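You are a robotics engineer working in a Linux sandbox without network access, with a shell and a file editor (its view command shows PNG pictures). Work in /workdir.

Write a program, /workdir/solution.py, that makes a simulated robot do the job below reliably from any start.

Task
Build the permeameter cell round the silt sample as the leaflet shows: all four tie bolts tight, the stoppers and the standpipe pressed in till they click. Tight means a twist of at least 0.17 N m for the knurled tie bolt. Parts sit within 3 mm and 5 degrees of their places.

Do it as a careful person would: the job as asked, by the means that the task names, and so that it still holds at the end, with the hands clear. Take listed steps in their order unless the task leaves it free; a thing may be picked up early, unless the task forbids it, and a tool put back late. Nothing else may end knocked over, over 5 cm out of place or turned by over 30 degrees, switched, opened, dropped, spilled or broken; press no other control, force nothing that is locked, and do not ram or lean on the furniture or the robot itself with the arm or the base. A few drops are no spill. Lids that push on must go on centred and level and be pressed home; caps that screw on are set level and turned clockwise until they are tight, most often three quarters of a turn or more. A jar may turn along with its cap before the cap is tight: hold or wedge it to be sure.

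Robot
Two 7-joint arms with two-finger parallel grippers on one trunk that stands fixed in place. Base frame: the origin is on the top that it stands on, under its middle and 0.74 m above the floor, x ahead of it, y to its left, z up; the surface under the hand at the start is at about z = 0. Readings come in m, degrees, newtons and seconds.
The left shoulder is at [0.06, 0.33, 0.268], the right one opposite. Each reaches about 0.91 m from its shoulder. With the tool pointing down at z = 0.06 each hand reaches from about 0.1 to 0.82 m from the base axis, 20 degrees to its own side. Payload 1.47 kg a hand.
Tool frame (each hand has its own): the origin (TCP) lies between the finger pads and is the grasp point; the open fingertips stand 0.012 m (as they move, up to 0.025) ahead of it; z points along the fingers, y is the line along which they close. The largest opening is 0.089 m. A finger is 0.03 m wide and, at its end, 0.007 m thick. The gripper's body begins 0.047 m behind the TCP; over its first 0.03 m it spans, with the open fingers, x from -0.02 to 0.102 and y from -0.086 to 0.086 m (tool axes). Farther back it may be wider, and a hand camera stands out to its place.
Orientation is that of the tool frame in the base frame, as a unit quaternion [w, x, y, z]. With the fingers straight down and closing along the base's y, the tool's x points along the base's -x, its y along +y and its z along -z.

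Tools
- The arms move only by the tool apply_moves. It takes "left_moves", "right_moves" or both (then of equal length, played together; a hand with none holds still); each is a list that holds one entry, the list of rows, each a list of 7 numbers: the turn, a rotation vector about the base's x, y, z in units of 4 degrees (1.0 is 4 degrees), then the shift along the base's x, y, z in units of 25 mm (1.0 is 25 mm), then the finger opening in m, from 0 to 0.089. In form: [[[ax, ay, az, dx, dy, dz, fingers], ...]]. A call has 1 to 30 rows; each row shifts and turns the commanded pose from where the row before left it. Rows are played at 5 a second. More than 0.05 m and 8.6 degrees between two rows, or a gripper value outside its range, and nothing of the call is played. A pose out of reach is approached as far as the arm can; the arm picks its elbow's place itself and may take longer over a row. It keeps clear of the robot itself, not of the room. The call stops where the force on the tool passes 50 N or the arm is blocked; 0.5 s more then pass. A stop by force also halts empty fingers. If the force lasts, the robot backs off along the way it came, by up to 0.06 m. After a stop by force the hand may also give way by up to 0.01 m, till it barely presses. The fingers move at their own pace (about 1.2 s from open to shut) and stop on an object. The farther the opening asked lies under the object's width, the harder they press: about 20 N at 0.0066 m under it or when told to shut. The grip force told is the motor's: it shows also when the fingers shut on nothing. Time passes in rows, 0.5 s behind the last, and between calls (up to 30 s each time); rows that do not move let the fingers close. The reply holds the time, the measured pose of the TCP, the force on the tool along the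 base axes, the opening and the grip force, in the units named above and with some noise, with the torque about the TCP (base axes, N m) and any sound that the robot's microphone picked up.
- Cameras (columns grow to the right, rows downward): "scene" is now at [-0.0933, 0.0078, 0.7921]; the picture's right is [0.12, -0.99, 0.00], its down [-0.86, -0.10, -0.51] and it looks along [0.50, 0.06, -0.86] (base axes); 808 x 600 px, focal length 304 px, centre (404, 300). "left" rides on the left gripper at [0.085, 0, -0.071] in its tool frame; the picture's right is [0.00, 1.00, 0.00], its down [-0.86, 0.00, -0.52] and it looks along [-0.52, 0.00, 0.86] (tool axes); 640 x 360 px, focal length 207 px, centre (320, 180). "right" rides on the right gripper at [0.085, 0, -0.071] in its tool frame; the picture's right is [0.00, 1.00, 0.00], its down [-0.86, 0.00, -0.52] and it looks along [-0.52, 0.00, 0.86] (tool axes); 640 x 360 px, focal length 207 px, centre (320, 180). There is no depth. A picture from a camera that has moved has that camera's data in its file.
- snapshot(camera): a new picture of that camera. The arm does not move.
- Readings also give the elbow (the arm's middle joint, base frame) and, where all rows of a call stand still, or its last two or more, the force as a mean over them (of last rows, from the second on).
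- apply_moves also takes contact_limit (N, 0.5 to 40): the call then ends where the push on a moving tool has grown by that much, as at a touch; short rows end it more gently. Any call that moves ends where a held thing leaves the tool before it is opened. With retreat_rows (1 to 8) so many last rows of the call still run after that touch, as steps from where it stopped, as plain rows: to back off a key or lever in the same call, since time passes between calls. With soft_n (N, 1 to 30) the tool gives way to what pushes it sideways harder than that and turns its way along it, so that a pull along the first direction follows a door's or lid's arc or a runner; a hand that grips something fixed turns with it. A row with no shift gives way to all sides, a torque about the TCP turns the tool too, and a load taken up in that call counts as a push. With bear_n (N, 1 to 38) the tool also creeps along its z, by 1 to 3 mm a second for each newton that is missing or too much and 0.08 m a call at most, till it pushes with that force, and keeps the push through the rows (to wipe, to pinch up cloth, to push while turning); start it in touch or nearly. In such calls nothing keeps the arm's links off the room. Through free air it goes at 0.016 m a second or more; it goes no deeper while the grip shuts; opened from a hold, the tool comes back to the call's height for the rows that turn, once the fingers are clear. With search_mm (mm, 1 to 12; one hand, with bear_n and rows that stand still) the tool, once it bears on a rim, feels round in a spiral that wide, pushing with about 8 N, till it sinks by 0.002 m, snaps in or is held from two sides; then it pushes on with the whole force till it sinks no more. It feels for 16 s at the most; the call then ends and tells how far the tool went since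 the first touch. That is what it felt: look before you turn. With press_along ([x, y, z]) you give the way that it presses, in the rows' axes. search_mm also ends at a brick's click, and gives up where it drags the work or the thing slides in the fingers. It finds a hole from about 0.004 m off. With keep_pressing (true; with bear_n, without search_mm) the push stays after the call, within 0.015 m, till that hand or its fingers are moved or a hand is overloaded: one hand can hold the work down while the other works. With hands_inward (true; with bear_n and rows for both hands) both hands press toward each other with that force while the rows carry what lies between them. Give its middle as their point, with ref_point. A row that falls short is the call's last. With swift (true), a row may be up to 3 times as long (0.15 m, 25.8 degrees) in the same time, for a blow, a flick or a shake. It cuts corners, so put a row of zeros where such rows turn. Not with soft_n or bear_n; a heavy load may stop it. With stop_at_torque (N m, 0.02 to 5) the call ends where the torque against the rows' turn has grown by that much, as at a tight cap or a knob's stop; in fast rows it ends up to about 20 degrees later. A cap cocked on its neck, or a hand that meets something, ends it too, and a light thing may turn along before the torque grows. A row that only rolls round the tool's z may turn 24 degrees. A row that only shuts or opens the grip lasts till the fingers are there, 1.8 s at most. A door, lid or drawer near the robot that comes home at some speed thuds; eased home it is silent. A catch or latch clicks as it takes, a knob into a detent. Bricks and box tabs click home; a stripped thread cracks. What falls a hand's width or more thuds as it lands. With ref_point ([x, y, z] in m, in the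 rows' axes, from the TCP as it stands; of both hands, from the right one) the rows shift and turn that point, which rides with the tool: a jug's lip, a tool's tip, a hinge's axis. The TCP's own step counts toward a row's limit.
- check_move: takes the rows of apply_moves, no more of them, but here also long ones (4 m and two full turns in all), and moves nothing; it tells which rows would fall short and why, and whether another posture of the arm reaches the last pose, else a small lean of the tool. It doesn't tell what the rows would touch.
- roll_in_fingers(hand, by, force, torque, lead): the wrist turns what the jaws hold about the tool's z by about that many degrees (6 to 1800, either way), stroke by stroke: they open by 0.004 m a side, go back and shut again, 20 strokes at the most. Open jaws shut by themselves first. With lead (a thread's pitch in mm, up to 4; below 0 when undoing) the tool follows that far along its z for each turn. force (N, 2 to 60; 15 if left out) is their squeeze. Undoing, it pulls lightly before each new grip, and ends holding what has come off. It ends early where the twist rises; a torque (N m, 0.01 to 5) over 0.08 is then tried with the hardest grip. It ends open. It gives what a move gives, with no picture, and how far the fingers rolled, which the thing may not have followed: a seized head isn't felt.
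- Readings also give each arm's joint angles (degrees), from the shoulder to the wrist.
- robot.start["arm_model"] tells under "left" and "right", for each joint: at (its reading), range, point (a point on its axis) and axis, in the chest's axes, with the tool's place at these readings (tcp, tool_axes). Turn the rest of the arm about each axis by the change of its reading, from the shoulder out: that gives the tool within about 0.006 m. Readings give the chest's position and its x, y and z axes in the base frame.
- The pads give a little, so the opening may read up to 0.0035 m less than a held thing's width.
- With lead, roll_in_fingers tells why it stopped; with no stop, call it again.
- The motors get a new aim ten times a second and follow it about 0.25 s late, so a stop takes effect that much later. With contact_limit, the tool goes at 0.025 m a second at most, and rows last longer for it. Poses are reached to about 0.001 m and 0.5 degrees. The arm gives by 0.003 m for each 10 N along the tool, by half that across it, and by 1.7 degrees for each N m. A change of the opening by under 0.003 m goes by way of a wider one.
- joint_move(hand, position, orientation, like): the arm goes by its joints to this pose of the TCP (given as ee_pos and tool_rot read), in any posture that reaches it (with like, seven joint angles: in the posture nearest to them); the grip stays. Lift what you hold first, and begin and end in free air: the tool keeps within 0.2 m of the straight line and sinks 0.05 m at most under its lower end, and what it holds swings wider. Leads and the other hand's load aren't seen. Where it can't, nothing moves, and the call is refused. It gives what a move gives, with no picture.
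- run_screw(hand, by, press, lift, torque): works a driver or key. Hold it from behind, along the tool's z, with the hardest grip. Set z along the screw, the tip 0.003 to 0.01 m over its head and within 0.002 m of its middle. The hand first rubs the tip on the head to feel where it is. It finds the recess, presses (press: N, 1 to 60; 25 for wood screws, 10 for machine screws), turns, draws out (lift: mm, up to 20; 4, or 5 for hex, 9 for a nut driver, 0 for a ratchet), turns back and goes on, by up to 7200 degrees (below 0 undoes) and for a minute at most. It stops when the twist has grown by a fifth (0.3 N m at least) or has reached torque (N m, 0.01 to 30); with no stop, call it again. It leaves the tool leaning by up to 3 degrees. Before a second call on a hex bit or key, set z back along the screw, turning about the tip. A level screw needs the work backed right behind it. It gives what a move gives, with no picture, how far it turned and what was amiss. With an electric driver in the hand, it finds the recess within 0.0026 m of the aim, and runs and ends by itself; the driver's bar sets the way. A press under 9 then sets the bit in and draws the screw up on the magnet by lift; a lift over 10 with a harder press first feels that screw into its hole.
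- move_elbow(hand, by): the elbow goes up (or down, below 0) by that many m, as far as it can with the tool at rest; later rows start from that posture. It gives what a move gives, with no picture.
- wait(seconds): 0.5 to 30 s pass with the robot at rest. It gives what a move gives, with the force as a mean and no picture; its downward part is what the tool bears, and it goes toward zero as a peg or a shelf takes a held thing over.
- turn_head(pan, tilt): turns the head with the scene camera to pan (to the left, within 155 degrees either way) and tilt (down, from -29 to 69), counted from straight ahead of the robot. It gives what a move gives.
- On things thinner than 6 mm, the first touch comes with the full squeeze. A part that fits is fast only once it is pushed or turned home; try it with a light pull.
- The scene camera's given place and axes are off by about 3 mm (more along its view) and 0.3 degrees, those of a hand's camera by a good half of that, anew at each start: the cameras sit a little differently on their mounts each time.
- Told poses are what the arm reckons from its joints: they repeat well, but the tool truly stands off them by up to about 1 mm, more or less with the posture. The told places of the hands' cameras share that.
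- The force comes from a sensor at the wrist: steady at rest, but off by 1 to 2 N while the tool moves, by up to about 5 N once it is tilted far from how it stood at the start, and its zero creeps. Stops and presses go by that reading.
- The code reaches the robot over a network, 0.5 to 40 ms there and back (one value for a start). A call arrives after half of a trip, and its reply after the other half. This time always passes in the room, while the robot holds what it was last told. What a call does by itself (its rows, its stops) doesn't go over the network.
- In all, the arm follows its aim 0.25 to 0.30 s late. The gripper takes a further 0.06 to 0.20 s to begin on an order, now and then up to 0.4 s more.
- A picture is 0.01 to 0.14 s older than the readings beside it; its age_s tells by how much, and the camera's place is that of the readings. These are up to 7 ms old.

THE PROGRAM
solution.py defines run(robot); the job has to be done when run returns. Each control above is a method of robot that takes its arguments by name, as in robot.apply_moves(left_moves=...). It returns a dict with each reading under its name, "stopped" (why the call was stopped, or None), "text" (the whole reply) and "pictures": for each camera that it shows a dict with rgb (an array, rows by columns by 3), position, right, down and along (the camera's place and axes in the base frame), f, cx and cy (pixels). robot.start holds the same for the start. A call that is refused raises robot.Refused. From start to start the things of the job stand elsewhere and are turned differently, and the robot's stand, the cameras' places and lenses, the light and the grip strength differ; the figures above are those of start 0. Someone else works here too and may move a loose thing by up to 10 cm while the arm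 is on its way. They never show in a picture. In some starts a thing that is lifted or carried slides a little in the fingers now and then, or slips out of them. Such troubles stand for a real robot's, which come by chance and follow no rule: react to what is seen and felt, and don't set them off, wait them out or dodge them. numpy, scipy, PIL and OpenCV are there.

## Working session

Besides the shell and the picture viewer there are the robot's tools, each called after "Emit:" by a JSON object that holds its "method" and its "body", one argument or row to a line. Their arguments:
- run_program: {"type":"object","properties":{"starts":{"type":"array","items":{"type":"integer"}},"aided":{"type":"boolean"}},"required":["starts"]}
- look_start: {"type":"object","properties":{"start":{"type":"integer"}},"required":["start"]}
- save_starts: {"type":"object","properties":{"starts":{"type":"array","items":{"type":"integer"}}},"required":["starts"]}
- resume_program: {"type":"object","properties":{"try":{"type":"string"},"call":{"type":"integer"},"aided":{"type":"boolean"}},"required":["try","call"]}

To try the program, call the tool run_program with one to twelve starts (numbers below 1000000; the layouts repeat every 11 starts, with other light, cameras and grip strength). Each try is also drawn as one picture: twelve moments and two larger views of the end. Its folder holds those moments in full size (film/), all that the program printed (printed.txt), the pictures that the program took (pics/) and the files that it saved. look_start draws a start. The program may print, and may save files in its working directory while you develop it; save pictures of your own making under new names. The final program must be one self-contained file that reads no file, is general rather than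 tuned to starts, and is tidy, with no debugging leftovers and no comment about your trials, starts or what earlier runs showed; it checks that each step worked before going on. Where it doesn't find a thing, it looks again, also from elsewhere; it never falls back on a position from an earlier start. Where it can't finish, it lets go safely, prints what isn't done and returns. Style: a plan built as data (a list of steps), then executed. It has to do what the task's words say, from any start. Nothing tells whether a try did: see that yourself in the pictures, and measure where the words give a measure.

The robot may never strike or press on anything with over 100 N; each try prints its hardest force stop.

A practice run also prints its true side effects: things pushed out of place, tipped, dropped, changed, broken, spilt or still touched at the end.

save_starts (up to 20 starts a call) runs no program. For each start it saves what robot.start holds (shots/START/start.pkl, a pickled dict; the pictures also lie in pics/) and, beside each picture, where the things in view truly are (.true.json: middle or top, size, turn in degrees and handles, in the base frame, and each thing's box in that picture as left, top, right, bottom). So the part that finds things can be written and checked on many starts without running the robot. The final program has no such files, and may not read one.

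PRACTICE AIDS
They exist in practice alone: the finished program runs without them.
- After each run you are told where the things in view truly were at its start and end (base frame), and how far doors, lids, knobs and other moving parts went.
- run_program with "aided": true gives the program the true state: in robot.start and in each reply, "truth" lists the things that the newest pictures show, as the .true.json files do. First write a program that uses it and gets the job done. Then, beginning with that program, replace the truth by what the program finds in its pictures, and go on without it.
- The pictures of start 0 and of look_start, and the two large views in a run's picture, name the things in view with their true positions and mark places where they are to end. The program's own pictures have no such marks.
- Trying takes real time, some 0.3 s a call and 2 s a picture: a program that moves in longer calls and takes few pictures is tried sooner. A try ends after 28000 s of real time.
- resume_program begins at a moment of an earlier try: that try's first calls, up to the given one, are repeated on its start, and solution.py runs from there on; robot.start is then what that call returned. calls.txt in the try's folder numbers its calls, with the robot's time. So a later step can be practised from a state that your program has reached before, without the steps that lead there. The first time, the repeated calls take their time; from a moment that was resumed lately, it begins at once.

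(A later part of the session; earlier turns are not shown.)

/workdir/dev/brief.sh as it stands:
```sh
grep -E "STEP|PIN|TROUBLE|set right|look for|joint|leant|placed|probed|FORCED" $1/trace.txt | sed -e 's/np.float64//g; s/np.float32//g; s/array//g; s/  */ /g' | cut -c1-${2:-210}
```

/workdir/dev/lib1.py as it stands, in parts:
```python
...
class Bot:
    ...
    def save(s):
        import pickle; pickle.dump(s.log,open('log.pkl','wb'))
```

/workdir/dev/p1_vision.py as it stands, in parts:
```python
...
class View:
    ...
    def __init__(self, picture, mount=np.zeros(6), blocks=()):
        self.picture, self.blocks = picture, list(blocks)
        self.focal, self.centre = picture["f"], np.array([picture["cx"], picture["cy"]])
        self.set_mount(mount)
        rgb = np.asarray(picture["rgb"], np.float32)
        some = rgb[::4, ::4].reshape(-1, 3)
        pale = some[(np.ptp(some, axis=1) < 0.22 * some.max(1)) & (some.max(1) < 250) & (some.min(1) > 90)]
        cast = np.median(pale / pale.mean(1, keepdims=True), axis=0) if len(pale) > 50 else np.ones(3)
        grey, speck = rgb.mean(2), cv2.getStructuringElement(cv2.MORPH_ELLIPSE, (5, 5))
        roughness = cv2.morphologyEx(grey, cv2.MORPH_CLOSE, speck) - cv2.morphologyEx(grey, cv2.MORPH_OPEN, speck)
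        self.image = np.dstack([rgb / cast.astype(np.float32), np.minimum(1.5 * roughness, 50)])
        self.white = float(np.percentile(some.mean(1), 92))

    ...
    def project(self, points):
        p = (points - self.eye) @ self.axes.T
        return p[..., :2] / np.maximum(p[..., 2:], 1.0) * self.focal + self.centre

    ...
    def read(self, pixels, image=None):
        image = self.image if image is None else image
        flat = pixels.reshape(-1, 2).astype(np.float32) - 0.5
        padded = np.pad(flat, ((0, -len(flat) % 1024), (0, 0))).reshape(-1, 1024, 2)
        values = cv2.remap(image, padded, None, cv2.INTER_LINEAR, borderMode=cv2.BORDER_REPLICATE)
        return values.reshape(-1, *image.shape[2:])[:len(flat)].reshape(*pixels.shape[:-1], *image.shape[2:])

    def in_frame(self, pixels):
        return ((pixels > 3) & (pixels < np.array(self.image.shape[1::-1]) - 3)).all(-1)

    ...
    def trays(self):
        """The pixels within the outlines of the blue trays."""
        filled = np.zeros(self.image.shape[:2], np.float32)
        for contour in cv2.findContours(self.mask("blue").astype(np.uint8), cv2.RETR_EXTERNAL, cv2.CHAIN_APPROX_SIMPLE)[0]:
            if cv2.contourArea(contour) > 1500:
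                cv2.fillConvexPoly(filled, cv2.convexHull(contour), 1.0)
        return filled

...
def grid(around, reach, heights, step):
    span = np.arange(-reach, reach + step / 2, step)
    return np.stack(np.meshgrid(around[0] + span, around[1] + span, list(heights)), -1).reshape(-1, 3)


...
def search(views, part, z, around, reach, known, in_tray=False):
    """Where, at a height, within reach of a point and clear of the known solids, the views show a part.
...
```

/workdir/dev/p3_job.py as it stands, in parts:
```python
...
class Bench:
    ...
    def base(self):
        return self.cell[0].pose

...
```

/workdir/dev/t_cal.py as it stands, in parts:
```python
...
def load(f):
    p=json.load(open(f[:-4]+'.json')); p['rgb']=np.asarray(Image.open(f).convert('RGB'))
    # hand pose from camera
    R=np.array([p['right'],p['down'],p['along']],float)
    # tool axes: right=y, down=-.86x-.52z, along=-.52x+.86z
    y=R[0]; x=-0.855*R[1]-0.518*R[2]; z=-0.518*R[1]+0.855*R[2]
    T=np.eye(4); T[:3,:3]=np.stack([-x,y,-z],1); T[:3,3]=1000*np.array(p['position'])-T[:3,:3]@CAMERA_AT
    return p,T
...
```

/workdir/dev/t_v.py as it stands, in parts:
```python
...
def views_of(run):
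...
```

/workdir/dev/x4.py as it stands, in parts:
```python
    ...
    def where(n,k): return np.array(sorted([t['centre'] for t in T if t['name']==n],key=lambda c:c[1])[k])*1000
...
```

```bash
cd /workdir/dev; cat t_dr2.py; python t_dr2.py $(ls -d ../runs/02[1235]_* ../runs/019_*) 2>&1 | tail -30; cd ../runs; grep -h "probed.*False" */trace.txt | sort | uniq -c | sort -rn | head -20
```

```text
import pickle,sys,glob,numpy as np,os
np.set_printoptions(precision=0,suppress=True,linewidth=220)
for d in sys.argv[1:]:
    D=pickle.load(open(f'../runs/{d}/log.pkl','rb')); L=[l for l in D['log']]
    for i,(n,name,kw,r) in enumerate(L):
        if 'left the tool' in str(r.get('stopped')):
            h='left' if 'left_moves' in kw else 'right'; prev=[l for l in L[:i] if l[1]=='apply_moves'][-2:]
            p0=1000*np.array(prev[-1][3][h+'_ee_pos']); rows=np.array(kw[h+'_moves'][0]); P=p0+25*np.cumsum(rows[:,3:6],0)
            k=int(r['stopped'].split('row ')[1].split()[0])
            print(d,n,'row',k,'of',len(rows),'t',[l[3]['time_s'] for l in prev],r['time_s'],'w',prev[-1][3][h+'_gripper_width'],'heard',r.get('heard'))
            print('    from',1000*np.array(prev[0][3][h+'_ee_pos']),p0,' path',*P[max(0,k-7):k])
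../runs/019_start23 118 row 8 of 17 t [191.4, 192.6] 194.8 w 0.0333 heard thud
    from [ 431. -358.   36.] [ 430. -357.   62.]  path [ 430. -357.  121.] [ 430. -357.  151.] [ 430. -357.  151.] [ 439. -322.  151.] [ 448. -287.  151.] [ 457. -252.  151.] [ 466. -217.  151.]
../runs/019_start29 36 row 11 of 16 t [83.0, 84.2] 86.8 w 0.0432 heard None
    from [ 588. -284.   30.] [ 588. -284.   55.]  path [ 547. -222.  111.] [ 527. -191.  111.] [ 507. -161.  111.] [ 486. -130.  111.] [466. -99. 111.] [445. -68. 111.] [425. -37. 111.]
../runs/019_start29 179 row 8 of 17 t [266.4, 267.6] 269.6 w 0.0569 heard None
    from [ 348. -320.   42.] [ 348. -320.   66.]  path [ 348. -320.  129.] [ 348. -320.  160.] [ 348. -320.  191.] [ 348. -320.  191.] [ 357. -285.  191.] [ 367. -249.  191.] [ 377. -214.  191.]
../runs/019_start33 37 row 14 of 17 t [85.3, 86.5] 89.8 w 0.0433 heard None
    from [ 592. -290.   30.] [ 591. -290.   54.]  path [ 530. -178.  110.] [ 517. -156.  110.] [ 505. -133.  110.] [ 493. -111.  110.] [480. -89. 110.] [480. -89. 110.] [480. -89.  88.]
../runs/021_start30 167 row 7 of 12 t [365.4, 366.6] 368.6 w 0.0529 heard None
    from [ 431. -264.   52.] [ 431. -264.   76.]  path [ 431. -264.   80.] [ 431. -264.   80.] [ 433. -239.   82.] [ 436. -213.   95.] [ 438. -187.   96.] [ 441. -161.   96.] [ 443. -135.   96.]
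Traceback (most recent call last):
  File "/workdir/dev/t_dr2.py", line 4, in <module>
    D=pickle.load(open(f'../runs/{d}/log.pkl','rb')); L=[l for l in D['log']]
                  ~~~~^^^^^^^^^^^^^^^^^^^^^^^^^^^^^
FileNotFoundError: [Errno 2] No such file or directory: '../runs/../runs/022_start51/log.pkl'
      4    # probed bolt bush False 0.0
      2    # probed porous stone False -2.2
      2    # probed cell collar False -2.6
      1    # probed rubber gasket False -2.8
      1    # probed rubber gasket False -2.7
      1    # probed rubber gasket False -2.6
      1    # probed rubber gasket False -2.1
      1    # probed porous stone False -2.8
      1    # probed porous stone False -2.6
      1    # probed porous stone False -2.5
      1    # probed porous stone False -2.3
      1    # probed head plate False -3.4
      1    # probed head plate False -2.7
      1    # probed head plate False -2.2
      1    # probed cell spring False -2.9
      1    # probed cell spring False -2.8
      1    # probed cell spring False -2.4
      1    # probed cell spring False -2.3
      1    # probed cell collar False -2.9
      1    # probed cell collar False -2.3
```

```bash
cd /workdir/runs; python - <<'E'
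from PIL import Image, ImageDraw
import glob
W=Image.new('RGB',(640*3,360*3))
for k,s in enumerate([2000,2006,67,68,69,70,71,72]):
    fs=sorted(glob.glob(f'027_start{s}/pics/*_right.png')+glob.glob(f'027_start{s}/pics/*_left.png'))
    f=fs[-3]
    im=Image.open(f).convert('RGB'); ImageDraw.Draw(im).text((5,5),f,fill='yellow')
    W.paste(im,(640*(k%3),360*(k//3)))
W.save('/tmp/m.png')
E
for s in 2006 71; do echo == $s; sh ../dev/brief.sh 027_start$s 170 | tail -22; done
```

```text
== 2006
 # FORCED SLIDE 22.2
 # placed sample ring [-2.05 0.09 0.01 0. ] 0.72 1.0
 # probed sample ring True 0.3
 # STEP lay the upper stone
 # FORCED DROP porous stone 10
 # TROUBLE forced drop
 # STEP lay the upper stone
 # placed porous stone [-1.78 -0. 0. 0. ] 0.38 1.0
 # probed porous stone False -2.5
 # TROUBLE the porous stone is not on its seat
 # STEP check the stack
 # STEP stand the sample ring
 # placed sample ring [-1.7 -0.21 0.01 0. ] 0.65 0.95
 # probed sample ring True 0.3
 # STEP lay the upper stone
 # look for porous stone [403.3 -75.07] [((0.61), ([ 495.79, -141.87, 8.18]), 3), ((0.61), ([ 495.81, -141.61, 8.54]), 9), ((0.61), ([ 495.68, -141.82, 7.5 ]), 22), ((0.6
 # TROUBLE the fingers met something on their way round the porous stone
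 # STEP lay the upper stone
 # TROUBLE the fingers met something on their way round the porous stone
 # STEP lay the upper stone
 # TROUBLE the fingers met something on their way round the porous stone
 # STEP withdraw
== 71
 # FORCED SLIDE 16.2
 # placed sample ring [ 0.57 -0.44 -0. 0. ] 0.77 1.0
 # probed sample ring True -0.9
 # STEP lay the upper stone
 # placed porous stone [ 0.47 -0.83 0. 0. ] 0.75 1.0
 # STEP put on the upper gasket
 # FORCED DROP rubber gasket 13
 # TROUBLE forced drop
 # STEP check the stack
 # STEP lay the upper stone
 # placed porous stone [ 1.25 -0.77 0. 0. ] 0.79 0.96
 # probed porous stone True -0.9
 # STEP put on the upper gasket
 # look for rubber gasket [483.07 70.67] [((0.92), ([482.88, 74.01, 13.77]), 26), ((0.92), ([482.84, 74.03, 13.62]), 26), ((0.92), ([482.82, 74.04, 13.59]), 26), ((0.92),
 # TROUBLE the fingers met something on their way round the rubber gasket
 # STEP put on the upper gasket
 # TROUBLE the fingers met something on their way round the rubber gasket
 # STEP put on the upper gasket
 # TROUBLE the fingers did not get the rubber gasket
 # STEP put on the upper gasket
 # TROUBLE the fingers met something on their way round the rubber gasket
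 # STEP withdraw
```

View /tmp/m.png

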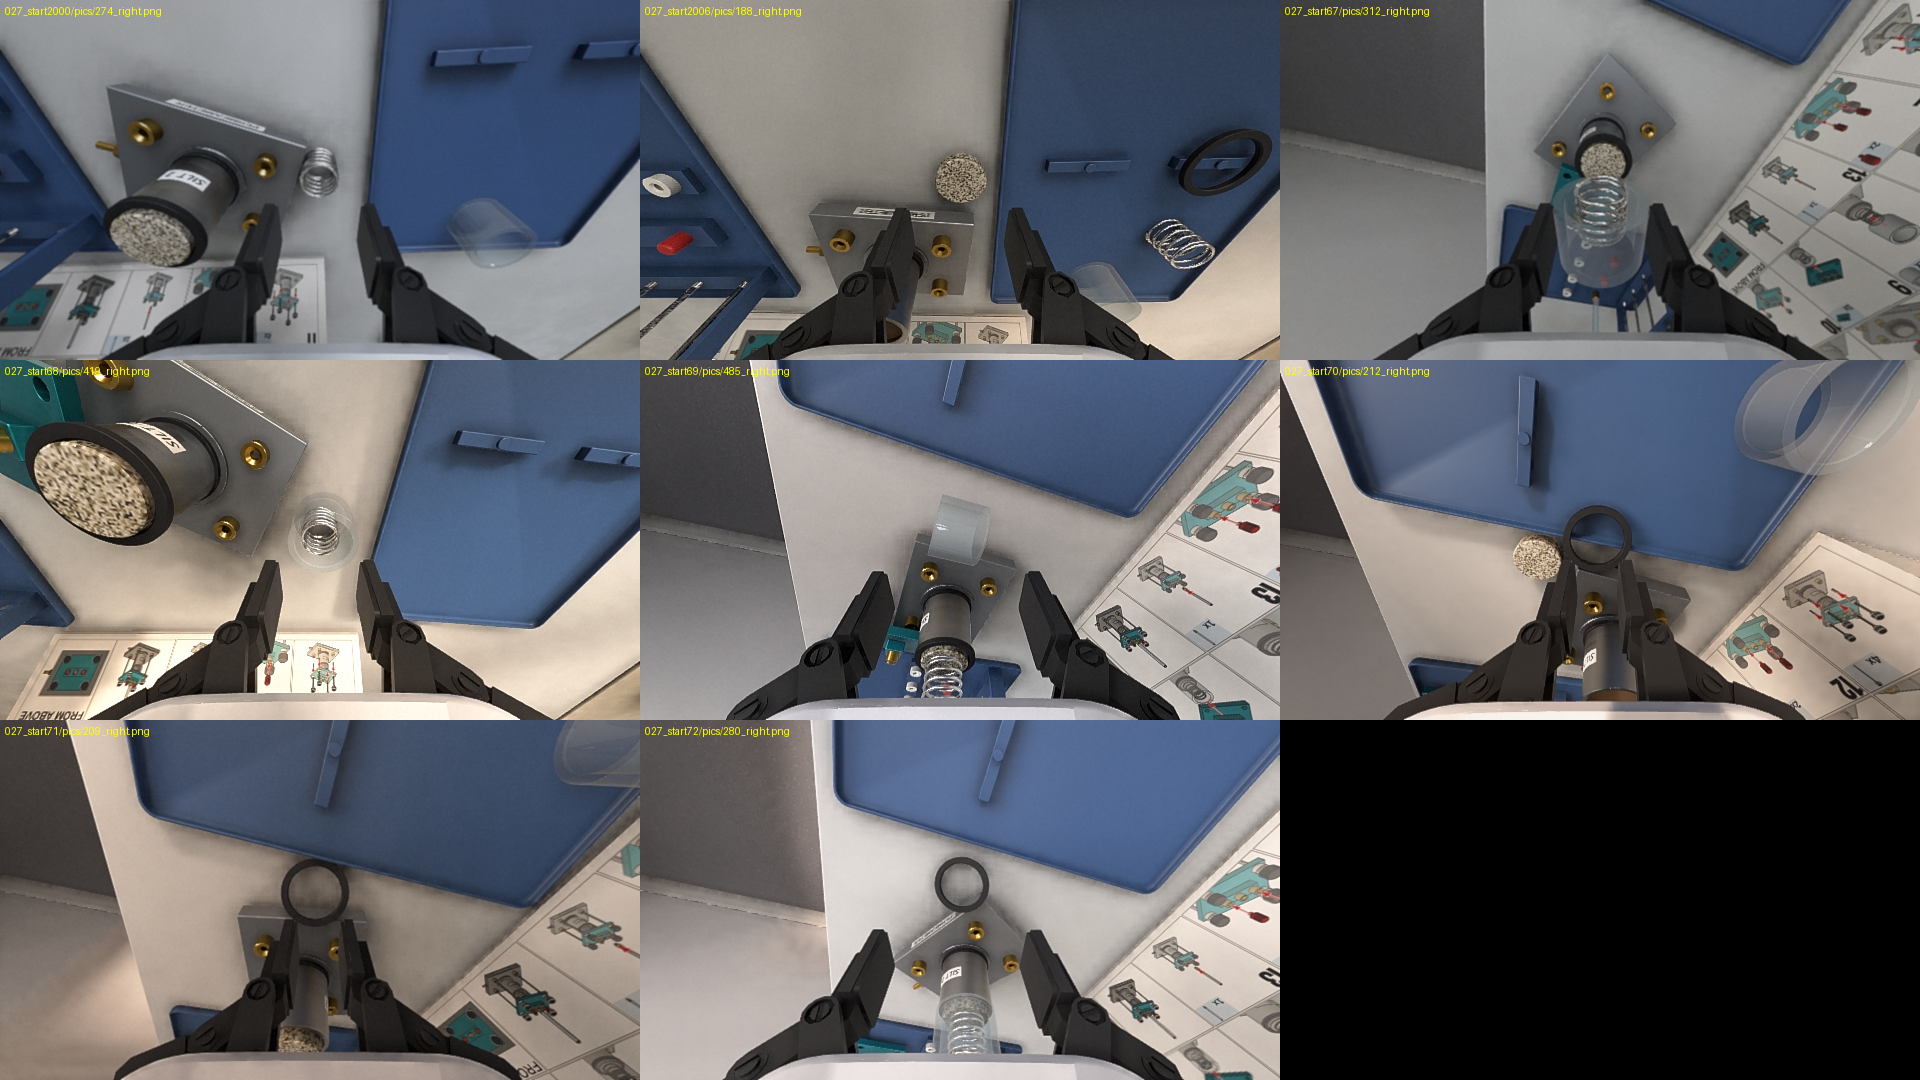

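```bash
cd /workdir/dev; cat > t_dr3.py <<'E'
import glob,re,numpy as np
def nums(s): return [float(x) for x in re.findall(r'-?\d+\.?\d*(?:e-?\d+)?',s.replace('float64','').replace('float32',''))]
for f in sorted(glob.glob('../runs/0*/trace.txt')):
    L=open(f).read().split('\n'); run=f.split('/')[2]; base=None; step=''; ttake=None
    for i,l in enumerate(L):
        if 'calibrated' in l: base=nums(l)[6:8]
        if 'STEP' in l: step=l.split('STEP ')[1]
        if '# taken' in l:
            for m in L[i::-1]:
                k=re.match(r'\d+ t(\d+) ',m)
                if k: ttake=int(k.group(1)); break
        if 'left the tool' in l and re.match(r'\d+ t',l) and base:
            t=int(re.match(r'\d+ t(\d+)',l).group(1)); p=nums(l[l.index('['):l.index(']')]); row=re.search(r'row (\d+)',l).group(1); n=l.split()[4]
            nxt=[x for x in L[i:i+80] if 'look for' in x][:1]; fp=nums(nxt[0].split('[((')[1])[:5] if nxt and '[((' in nxt[0] else None
            tr=sum('TROUBLE' in x for x in L[i:next((j for j in range(i,len(L)) if 'STEP' in L[j] and step not in L[j]),len(L))])
            print(run,f'{step:26s} dt {t-ttake} row {row}/{n} hand {np.hypot(p[0]-base[0],p[1]-base[1]):.0f} z {p[2]:.0f}', 'found at', fp and (round(np.hypot(fp[1]-base[0],fp[2]-base[1])),fp[3],fp[4]),'troubles',tr)
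E
python t_dr3.py; grep -h "left the tool" ../runs/02[46]_*/printed.txt | cut -c1-90
```

```text
018_start22 put a gasket round the lower stone dt 3 row 8/16 hand 143 z 107 found at None troubles 0
018_start23 put a gasket round the upper stone dt 2 row 3/3 hand 321 z 64 found at None troubles 0
018_start23 put a gasket round the upper stone dt 43 row 1/1 hand 319 z 40 found at None troubles 0
019_start23 stand the spring           dt 4 row 8/17 hand 237 z 151 found at None troubles 5
019_start29 lay the lower stone        dt 4 row 11/16 hand 80 z 110 found at None troubles 1
019_start29 put on the collar          dt 4 row 8/17 hand 265 z 191 found at None troubles 1
019_start33 lay the lower stone        dt 5 row 14/17 hand 4 z 111 found at None troubles 1
020_start30                            dt 2 row 3/11 hand 242 z 60 found at None troubles 0
021_start30 stand the sample ring      dt 4 row 7/12 hand 90 z 97 found at None troubles 1
023_start65 put on the head plate      dt 4 row 11/18 hand 151 z 150 found at None troubles 1
025_start1001 lay the lower stone        dt 4 row 13/15 hand 3 z 74 found at None troubles 3
025_start1005 put on the collar          dt 4 row 9/14 hand 102 z 167 found at None troubles 1
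lay the upper stone: the right hand did not arrive (stopped in row 3 (right hand): the hel
put in bolt 4: the left hand did not arrive (stopped in row 3 (left hand): the held thing 
lay the lower stone: the right hand did not arrive (stopped in row 3 (right hand): the hel
lay the upper stone: the right hand did not arrive (stopped in row 3 (right hand): the hel
lay the lower stone: the right hand did not arrive (stopped in row 12 (right hand): the he
put on the head plate: the left hand did not arrive (stopped in row 15 (left hand): the he
put on the head plate: the left hand did not arrive (stopped in row 11 (left hand): the he
```

```bash
cd /workdir/runs; for s in 71 70; do echo == $s; awk '/FORCED DROP/{p=1} p' 027_start$s/trace.txt | sed -e 's/np.float64//g; s/np.float32//g; s/array//g; s/  */ /g' | grep -E "STEP|TROUBLE|pinned|placed|probed|contact_limit|taken" | cut -c1-190 | head -42; done; grep -n "^class Part" -A48 ../dev/p1_vision.py; grep -n "^class Solid" -A40 ../dev/p1_vision.py; grep -n "^def blobs" -A14 ../dev/p1_vision.py; grep -n "TRAY_FLOOR" ../dev/p1_vision.py
```

```text
== 71
 # TROUBLE forced drop
 # STEP check the stack
127 t216 r apply 14 {'contact_limit': 2.5} [475.4, 167.7, 123.1, 187.7, -0.4, 0.2] F [0.4, -0.1, 0.2] Tz 0.0 w 29.6 g 0.1 
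 # STEP lay the upper stone
 # placed porous stone [ 1.25 -0.77 0. 0. ] 0.79 0.96
131 t221 r apply 4 {'contact_limit': 2.5} [475.5, 167.6, 118.8, 187.7, -0.2, 0.2] F [0.7, 0.4, 0.9] Tz -0.01 w 29.6 g 0.3 stopped in row 4 (right hand): the force on the tool changed by as m
 # probed porous stone True -0.9
 # STEP put on the upper gasket
 # pinned rubber gasket [((0.88), ([482.38, 74.11, 14.44]), 26), ((0.88), ([482.39, 74.09, 14.45]), 26), ((0.65), ([483.31, 72.5 , 18.54]), 15)]
147 t271 r apply 4 {'contact_limit': 4} [478.9, 94.3, 56.6, 180.1, 0.2, 0.1] F [0.4, -0.1, 0.5] Tz 0.01 w 24.8 g 0.1 stopped in row 3 (right hand): the force on the tool changed by as muc
 # TROUBLE the fingers met something on their way round the rubber gasket
 # STEP put on the upper gasket
 # pinned rubber gasket [((0.87), ([482.18, 74.49, 13.63]), 24), ((0.87), ([482.45, 74.16, 14.12]), 26), ((0.64), ([483.03, 73.16, 16.54]), 19)]
159 t295 r apply 4 {'contact_limit': 4} [479.1, 95.9, 57.1, 180.2, 0.3, 0.0] F [0.4, -0.7, 0.4] Tz 0.01 w 24.3 g 0.1 stopped in row 3 (right hand): the force on the tool changed by as muc
 # TROUBLE the fingers met something on their way round the rubber gasket
 # STEP put on the upper gasket
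 # pinned rubber gasket [((0.87), ([482.38, 74.16, 14.19]), 26), ((0.86), ([482.16, 74.48, 13.73]), 24), ((0.85), ([482.02, 74.73, 13.31]), 22)]
171 t318 r apply 4 {'contact_limit': 4} [477.6, 94.1, 49.9, 225.0, -0.0, -0.3] F [0.5, 0.2, 0.3] Tz -0.01 w 24.8 g 0.0 stopped in row 4 (right hand): the force on the tool changed by as muc
 # TROUBLE the fingers did not get the rubber gasket
 # STEP put on the upper gasket
 # pinned rubber gasket [((0.84), ([485.78, 70.48, 13.41]), 23), ((0.84), ([485.84, 70.36, 13.72]), 22), ((0.72), ([486.2 , 69.36, 16.23]), 15)]
185 t344 r apply 4 {'contact_limit': 4} [481.8, 91.4, 55.1, 180.0, 0.1, 0.1] F [0.2, -0.6, 0.7] Tz 0.02 w 24.3 g 0.0 stopped in row 3 (right hand): the force on the tool changed by as muc
 # TROUBLE the fingers met something on their way round the rubber gasket
 # STEP withdraw
== 70
 # TROUBLE forced drop
 # STEP lay the upper stone
 # placed porous stone [ 0.82 -0.84 0. 0. ] 0.46 1.0
119 t194 r apply 4 {'contact_limit': 2.5} [404.1, -75.5, 117.1, 187.6, -0.3, -0.0] F [-0.1, -0.1, 0.0] Tz 0.0 w 30.0 g 0.1 
 # probed porous stone False -2.6
 # STEP put on the upper gasket
125 t202 r apply 4 {'contact_limit': 4} [535.6, -350.0, 33.0, 271.3, -0.1, -0.2] F [-0.2, -0.3, -0.4] Tz 0.0 w 18.7 g 0.0 
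 # taken [ 0.39 -23.1 -20.9 0.02 0. 0.08] 11.5 shown 0.0
 # TROUBLE forced drop
 # STEP put on the upper gasket
 # placed rubber gasket [-0.3 -1.44 0. 0. ] 0.37 0.85
136 t216 r apply 4 {'contact_limit': 2.5} [403.2, -76.0, 111.1, 187.7, -0.2, 0.1] F [-0.3, 0.0, -0.2] Tz 0.0 w 48.5 g 0.1 
 # probed rubber gasket False -2.7
 # TROUBLE the rubber gasket is not on its seat
 # STEP check the stack
141 t224 r apply 14 {'contact_limit': 2.5} [403.5, -75.8, 123.6, 187.2, -0.1, -0.0] F [-0.1, 0.0, -0.1] Tz 0.0 w 29.5 g 0.0 
 # STEP lay the upper stone
 # placed porous stone [ 0.64 -0.79 0. 0. ] 0.5 0.91
145 t229 r apply 4 {'contact_limit': 2.5} [403.9, -75.8, 117.5, 187.2, -0.1, -0.0] F [0.1, 0.1, -0.6] Tz 0.0 w 29.5 g 0.1 
 # probed porous stone False -2.2
 # STEP put on the upper gasket
 # pinned rubber gasket [((0.71), ([ 444.64, -184.16, 12.41]), 13), ((0.71), ([ 444.64, -184.17, 12.42]), 13), ((0.57), ([ 444.08, -183.62, 7.62]), 1)]
163 t282 r apply 4 {'contact_limit': 4} [444.2, -162.5, 46.3, 180.0, 0.0, 0.2] F [-0.5, 0.1, 0.4] Tz 0.0 w 24.5 g 0.0 stopped in row 4 (right hand): the force on the tool changed by as muc
 # TROUBLE the fingers met something on their way round the rubber gasket
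 # STEP put on the upper gasket
 # pinned rubber gasket [((0.72), ([ 444.73, -184.06, 12.63]), 13), ((0.72), ([ 444.72, -184.06, 12.62]), 13), ((0.46), ([ 442.08, -179.51, 11.87]), 7)]
176 t307 r apply 4 {'contact_limit': 4} [445.7, -161.4, 46.1, 180.1, 0.1, -0.1] F [-0.3, 0.1, 0.3] Tz 0.0 w 24.5 g 0.0 stopped in row 4 (right hand): the force on the tool changed by as muc
 # TROUBLE the fingers met something on their way round the rubber gasket
 # STEP put on the upper gasket
 # pinned rubber gasket [((0.71), ([ 444.74, -184. , 12.68]), 13), ((0.71), ([ 444.74, -183.99, 12.65]), 13), ((0.48), ([ 442.45, -179.5 , 11.93]), 6)]
189 t332 r apply 4 {'contact_limit': 4} [444.9, -161.3, 46.2, 180.2, -0.1, -0.0] F [-0.4, -0.3, 0.4] Tz 0.0 w 24.5 g 0.1 stopped in row 4 (right hand): the force on the tool changed by as mu
 # TROUBLE the fingers met something on their way round the rubber gasket
 # STEP withdraw
206:class Part:
207-    name: str
208-    outline: Callable       # eye in the part's frame -> outline samples
209-    solids: tuple
210-    colour: str = None      # the class of colour that its face shows ...
211-    face: np.ndarray = None  # ... at these points
212-    stored_at: float = TRAY_FLOOR  # height of its origin in the tray
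213-    width: float = 0.0      # between the fingers
214-    tips: float = 0.0       # height of the fingertips over its origin in a grip
215-    squeeze: float = 7.0    # how far under the width the fingers are told to shut
216-    room: float = 12.0      # how far over the width they open round it
217-    aside: float = 0.0      # how far off its axis the part is taken
218-    lean: float = 0.0       # how far the hand leans as it takes it
219-    feeler: float = 4.0     # the opening at which the fingertips meet its top
220-    anywhere: Callable = None   # its outline in any posture and on any ground, where that is another
221-    reversible: bool = False    # whether it is the same upside down
222-
223-    @property
224-    def height(self):
225-        return max(s.high for s in self.solids)
226-
227-    @property
228-    def radius(self):
229-        return max(np.hypot(s.half_x, s.half_y or 0) for s in self.solids)
230-
231-    @property
232-    def astray(self):
233-        """The part as it shows out of its place."""
234-        return replace(self, outline=self.anywhere, colour=None) if self.anywhere else self
235-
236-    def middle(self, pose):
237-        return apply(pose, (0, 0, self.height / 2))
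238-
239-    def resting(self, tilt, toward):
240-        """Its pose when it leans so far toward a bearing, with its middle over the origin and its foot on that level."""
241-        height = self.radius * np.sin(np.radians(tilt)) + self.height / 2 * np.cos(np.radians(tilt))
242-        return pose_at(z=height, yaw=toward) @ pose_at(lean_y=tilt) @ pose_at(z=-self.height / 2)
243-
244-    def samples(self, eye):
245-        if self.reversible and eye[2] < self.height / 2:
246-            over = pose_at(z=self.height, lean_x=180)
247-            samples = self.samples(apply(over, eye))
248-            return np.hstack([apply(over, samples[:, :3]), samples[:, 3:6] @ over[:3, :3], samples[:, 6:]])
249-        return np.vstack(self.outline(eye))
250-
251-    def body(self, pose):
252-        return [s.moved(pose) for s in self.solids]
253-
254-
162:class Solid:
163-    """An upright cylinder (half_y is None) or a box, in the frame of a pose."""
164-    pose: np.ndarray
165-    low: float
166-    high: float
167-    half_x: float
168-    half_y: float = None
169-
170-    @property
171-    def top(self):
172-        x, y, z, origin = self.pose[2]
173-        return origin + z * self.high + np.hypot(x * self.half_x, y * (self.half_y or self.half_x))
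174-
175-    def gap(self, points):
176-        """How far points lie outside; below zero inside."""
177-        p = apply(inverse(self.pose), points)
178-        if self.half_y is None:
179-            sides = [np.hypot(p[..., 0], p[..., 1]) - self.half_x]
180-        else:
181-            sides = [abs(p[..., 0]) - self.half_x, abs(p[..., 1]) - self.half_y]
182-        out = np.stack(sides + [np.maximum(self.low - p[..., 2], p[..., 2] - self.high)])
183-        return np.linalg.norm(np.maximum(out, 0), axis=0) + np.minimum(out.max(0), 0)
184-
185-    def faces(self):
186-        """Points that cover its two ends."""
187-        spans = [np.linspace(-half, half, 2 + int(half / 6)) for half in (self.half_x, self.half_y or self.half_x)]
188-        return apply(self.pose, [(x, y, z) for x in spans[0] for y in spans[1] for z in (self.low, self.high)])
189-
190-    def moved(self, pose):
191-        return Solid(pose @ self.pose, self.low, self.high, self.half_x, self.half_y)
192-
193-
194-def solid(low, high, half_x, half_y=None, x=0.0, y=0.0):
195-    return Solid(pose_at(x, y), low, high, half_x, half_y)
196-
197-
198-# ---------------------------------------------------------------- the kit
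199-
200-CORNERS = [(46, 34), (-46, -34), (-46, 34), (46, -34)]      # crosswise, as bolts are tightened
201-PORT_PITCH = 24
202-TRAY_FLOOR = 4
604:def blobs(view, colour, z, least_area):
605-    """The outlines, on the level z, of the patches of a colour that are at least so large."""
606-    contours, _ = cv2.findContours(view.mask(colour).astype(np.uint8), cv2.RETR_EXTERNAL, cv2.CHAIN_APPROX_NONE)
607-    outlines = [view.on_level(c[:, 0] + 0.5, z)[:, :2].astype(np.float32) for c in contours]
608-    return [o for o in outlines if np.isfinite(o).all() and cv2.contourArea(o) >= least_area]
609-
610-
611-def find_base(view, blocks=()):
612-    """The base, told by its four brass sockets; None if it does not show."""
613-    centres = [o.mean(0) for o in blobs(view, "brass", 27, 60) if cv2.contourArea(o) < 900]
614-    guesses = []
615-    for a, b in combinations(centres, 2):
616-        if abs(np.linalg.norm(b - a) - 2 * np.hypot(*CORNERS[0])) < 8:
617-            for x, y in CORNERS[1:3]:
618-                guess = pose_at(*(a + b) / 2, 0, bearing(b - a) - bearing((x, y)))
202:TRAY_FLOOR = 4
212:    stored_at: float = TRAY_FLOOR  # height of its origin in the tray
575:                 for view in views for z in (TRAY_FLOOR, 25) for found in find_head(view, z)]
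590:    level = min((0, TRAY_FLOOR, part.stored_at), key=lambda z: abs(z + part.height - top[2]) - 0.7 * (z == part.stored_at))
683:            pixels = view.project(places * [1, 1, 0] + [0, 0, TRAY_FLOOR])
```

```bash
cd /workdir/dev; sed -n 672,698p p1_vision.py; cat > t_rim.py <<'E'
exec(open('t_v.py').read())
for run in ['027_start2006']:
    view,ns,base=views_of(run)
    for n in ns[6:12]:
        v=view(n)
        for t in v.truth:
            if 'tray' in t['name']: print(n,{k:t[k] for k in t if k!='box'})
E
python t_rim.py | head -8; cat t_tray.py | head -20
```

```text
    return np.average(scores, weights=weights) * min(1.0, 0.5 + 0.25 * len(scores)), pose_at(*mean, pose[2, 3], yaw_of(pose))


def search(views, part, z, around, reach, known, in_tray=False):
    """Where, at a height, within reach of a point and clear of the known solids, the views show a part.

    Returns pairs of score and pose, best first.
    """
    places = grid(around, reach, [z], 1.5)
    if in_tray:
        for view in views:
            pixels = view.project(places * [1, 1, 0] + [0, 0, TRAY_FLOOR])
            places = places[(view.read(pixels, view.trays()) > 0.5) | ~view.in_frame(pixels)]
    for other in known:
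        if other.top > z + 2:
            places = places[other.gap(places + [0, 0, other.top - z]) > part.radius / 2]
    guesses = []
    for view in views:
        for found in find_head(view, z) if part is HEAD else find_round(view, part, places):
            pose = pose_at(*found.pose[:2, 3], z, yaw_of(found.pose))
            if found.match > 0.3 and all(np.linalg.norm(pose - g) > 1.5 for g in guesses):
                guesses.append(pose)
    found = []
    for score, pose in sorted((evidence(views, part, g, known) for g in guesses), key=lambda e: -e[0]):
        if all(apart(pose, other) > 1.5 * part.radius for _, other in found):
            found.append((score, pose))
    return found
import pickle,json
from p1_vision import *
np.set_printoptions(precision=0,suppress=True,linewidth=160)
for s in range(11):
    d=pickle.load(open(f'../shots/{s}/start.pkl','rb')); T=json.load(open(f'../shots/{s}/pics/000_scene.true.json'))['things']
    print(s,'hands',np.array(d['left_ee_pos'])*1000,np.array(d['right_ee_pos'])*1000,'base',T[0]['centre'],T[0]['yaw'],'chest',d['chest position'], 'f',[round(d['pictures'][c]['f']) for c in ('scene','left','right')], (np.array(d['pictures']['left']['position'])-d['left_ee_pos'])*1000, d['pictures']['left']['along'])
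    for c in ('scene',):
        v=View(d['pictures'][c])
        for o in blobs(v,'blue',4,15000):
            r=cv2.minAreaRect(o); print('    ',c,np.array(r[0]),np.array(r[1]),round(r[2]),round(cv2.contourArea(o)))
print(d.keys())
print(d['text'][:1500] if 'text' in d else '')
```

```bash
cd /workdir/dev; python - <<'E'
import json
for s in (0,1,4):
    for t in json.load(open(f'../shots/{s}/pics/000_scene.true.json'))['things']:
        if 'tray' in t['name']: print(s,t)
E
cat > t_rim.py <<'E'
exec(open('t_v.py').read())
def find_tray(views, middle, z):
    places = grid(middle, 300, [z], 3)
    votes = np.zeros(len(places),int); 
    for view in views:
        pixels = view.project(places); shown = view.in_frame(pixels)
        votes += np.where(shown, np.where(view.read(pixels, view.trays()) > 0.5, 1, -9), 0)
    return places[votes>0]
import glob
ims=[]
for run in [d.split('/')[-1] for d in sorted(glob.glob('../runs/027_*'))+sorted(glob.glob('../runs/023_*'))[:4]]:
    view,ns,base=views_of(run)
    for k,(sl,sg) in enumerate(((ns[6:9],1),(ns[9:12],-1))):
        vs=[view(n) for n in sl]; mid=(470,base[1,3]+280*sg)
        P=find_tray(vs,mid,16); r=cv2.minAreaRect(P[:,:2].astype(np.float32))
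        T=[t for v in vs for t in v.truth if 'tray' in t['name']]
        print(run,sg,np.round(r[0]),np.round(r[1]),round(r[2],1),{t['name']:(t['centre'],t['size'],t['yaw']) for t in T})
        im=np.zeros((200,200,3),np.uint8); q=((P[:,:2]-mid)/3+100).astype(int).clip(0,199); im[q[:,0],q[:,1]]=255; ims.append(im)
cv2.imwrite('/tmp/m.png',np.vstack([np.hstack(ims[i:i+8]) for i in range(0,24,8)]))
E
python t_rim.py | cut -c1-230
```

```text
027_start2000 1 [438. 190.] [273. 387.] 90.0 {}
027_start2000 -1 [ 474. -321.] [321. 237.] 2.6 {}
027_start2006 1 [456. 179.] [267. 375.] 90.0 {}
027_start2006 -1 [ 474. -301.] [320. 238.] 1.6 {}
027_start67 1 [446. 243.] [255. 385.] 88.2 {}
027_start67 -1 [ 477. -308.] [236. 322.] 87.0 {}
027_start68 1 [461. 270.] [239. 353.] 84.3 {}
027_start68 -1 [ 474. -345.] [237. 323.] 83.9 {}
027_start69 1 [437. 330.] [270. 384.] 90.0 {}
027_start69 -1 [ 476. -198.] [238. 320.] 86.8 {}
027_start70 1 [458. 179.] [267. 372.] 90.0 {}
027_start70 -1 [ 475. -301.] [321. 237.] 1.7 {}
027_start71 1 [433. 400.] [390. 276.] 1.7 {}
027_start71 -1 [462. -82.] [315. 234.] 0.0 {}
027_start72 1 [444. 375.] [239. 388.] 86.1 {}
027_start72 -1 [ 484. -220.] [237. 321.] 90.0 {}
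023_start57 1 [444. 270.] [242. 388.] 84.6 {}
023_start57 -1 [ 475. -346.] [237. 321.] 84.1 {}
023_start61 1 [444. 375.] [239. 388.] 85.9 {}
023_start61 -1 [ 482. -219.] [240. 318.] 90.0 {}
023_start62 1 [439. 248.] [270. 388.] 85.4 {}
023_start62 -1 [ 471. -328.] [237. 320.] 85.9 {}
023_start63 1 [443. 266.] [239. 387.] 88.3 {}
023_start63 -1 [ 473. -354.] [324. 238.] 1.6 {}
```

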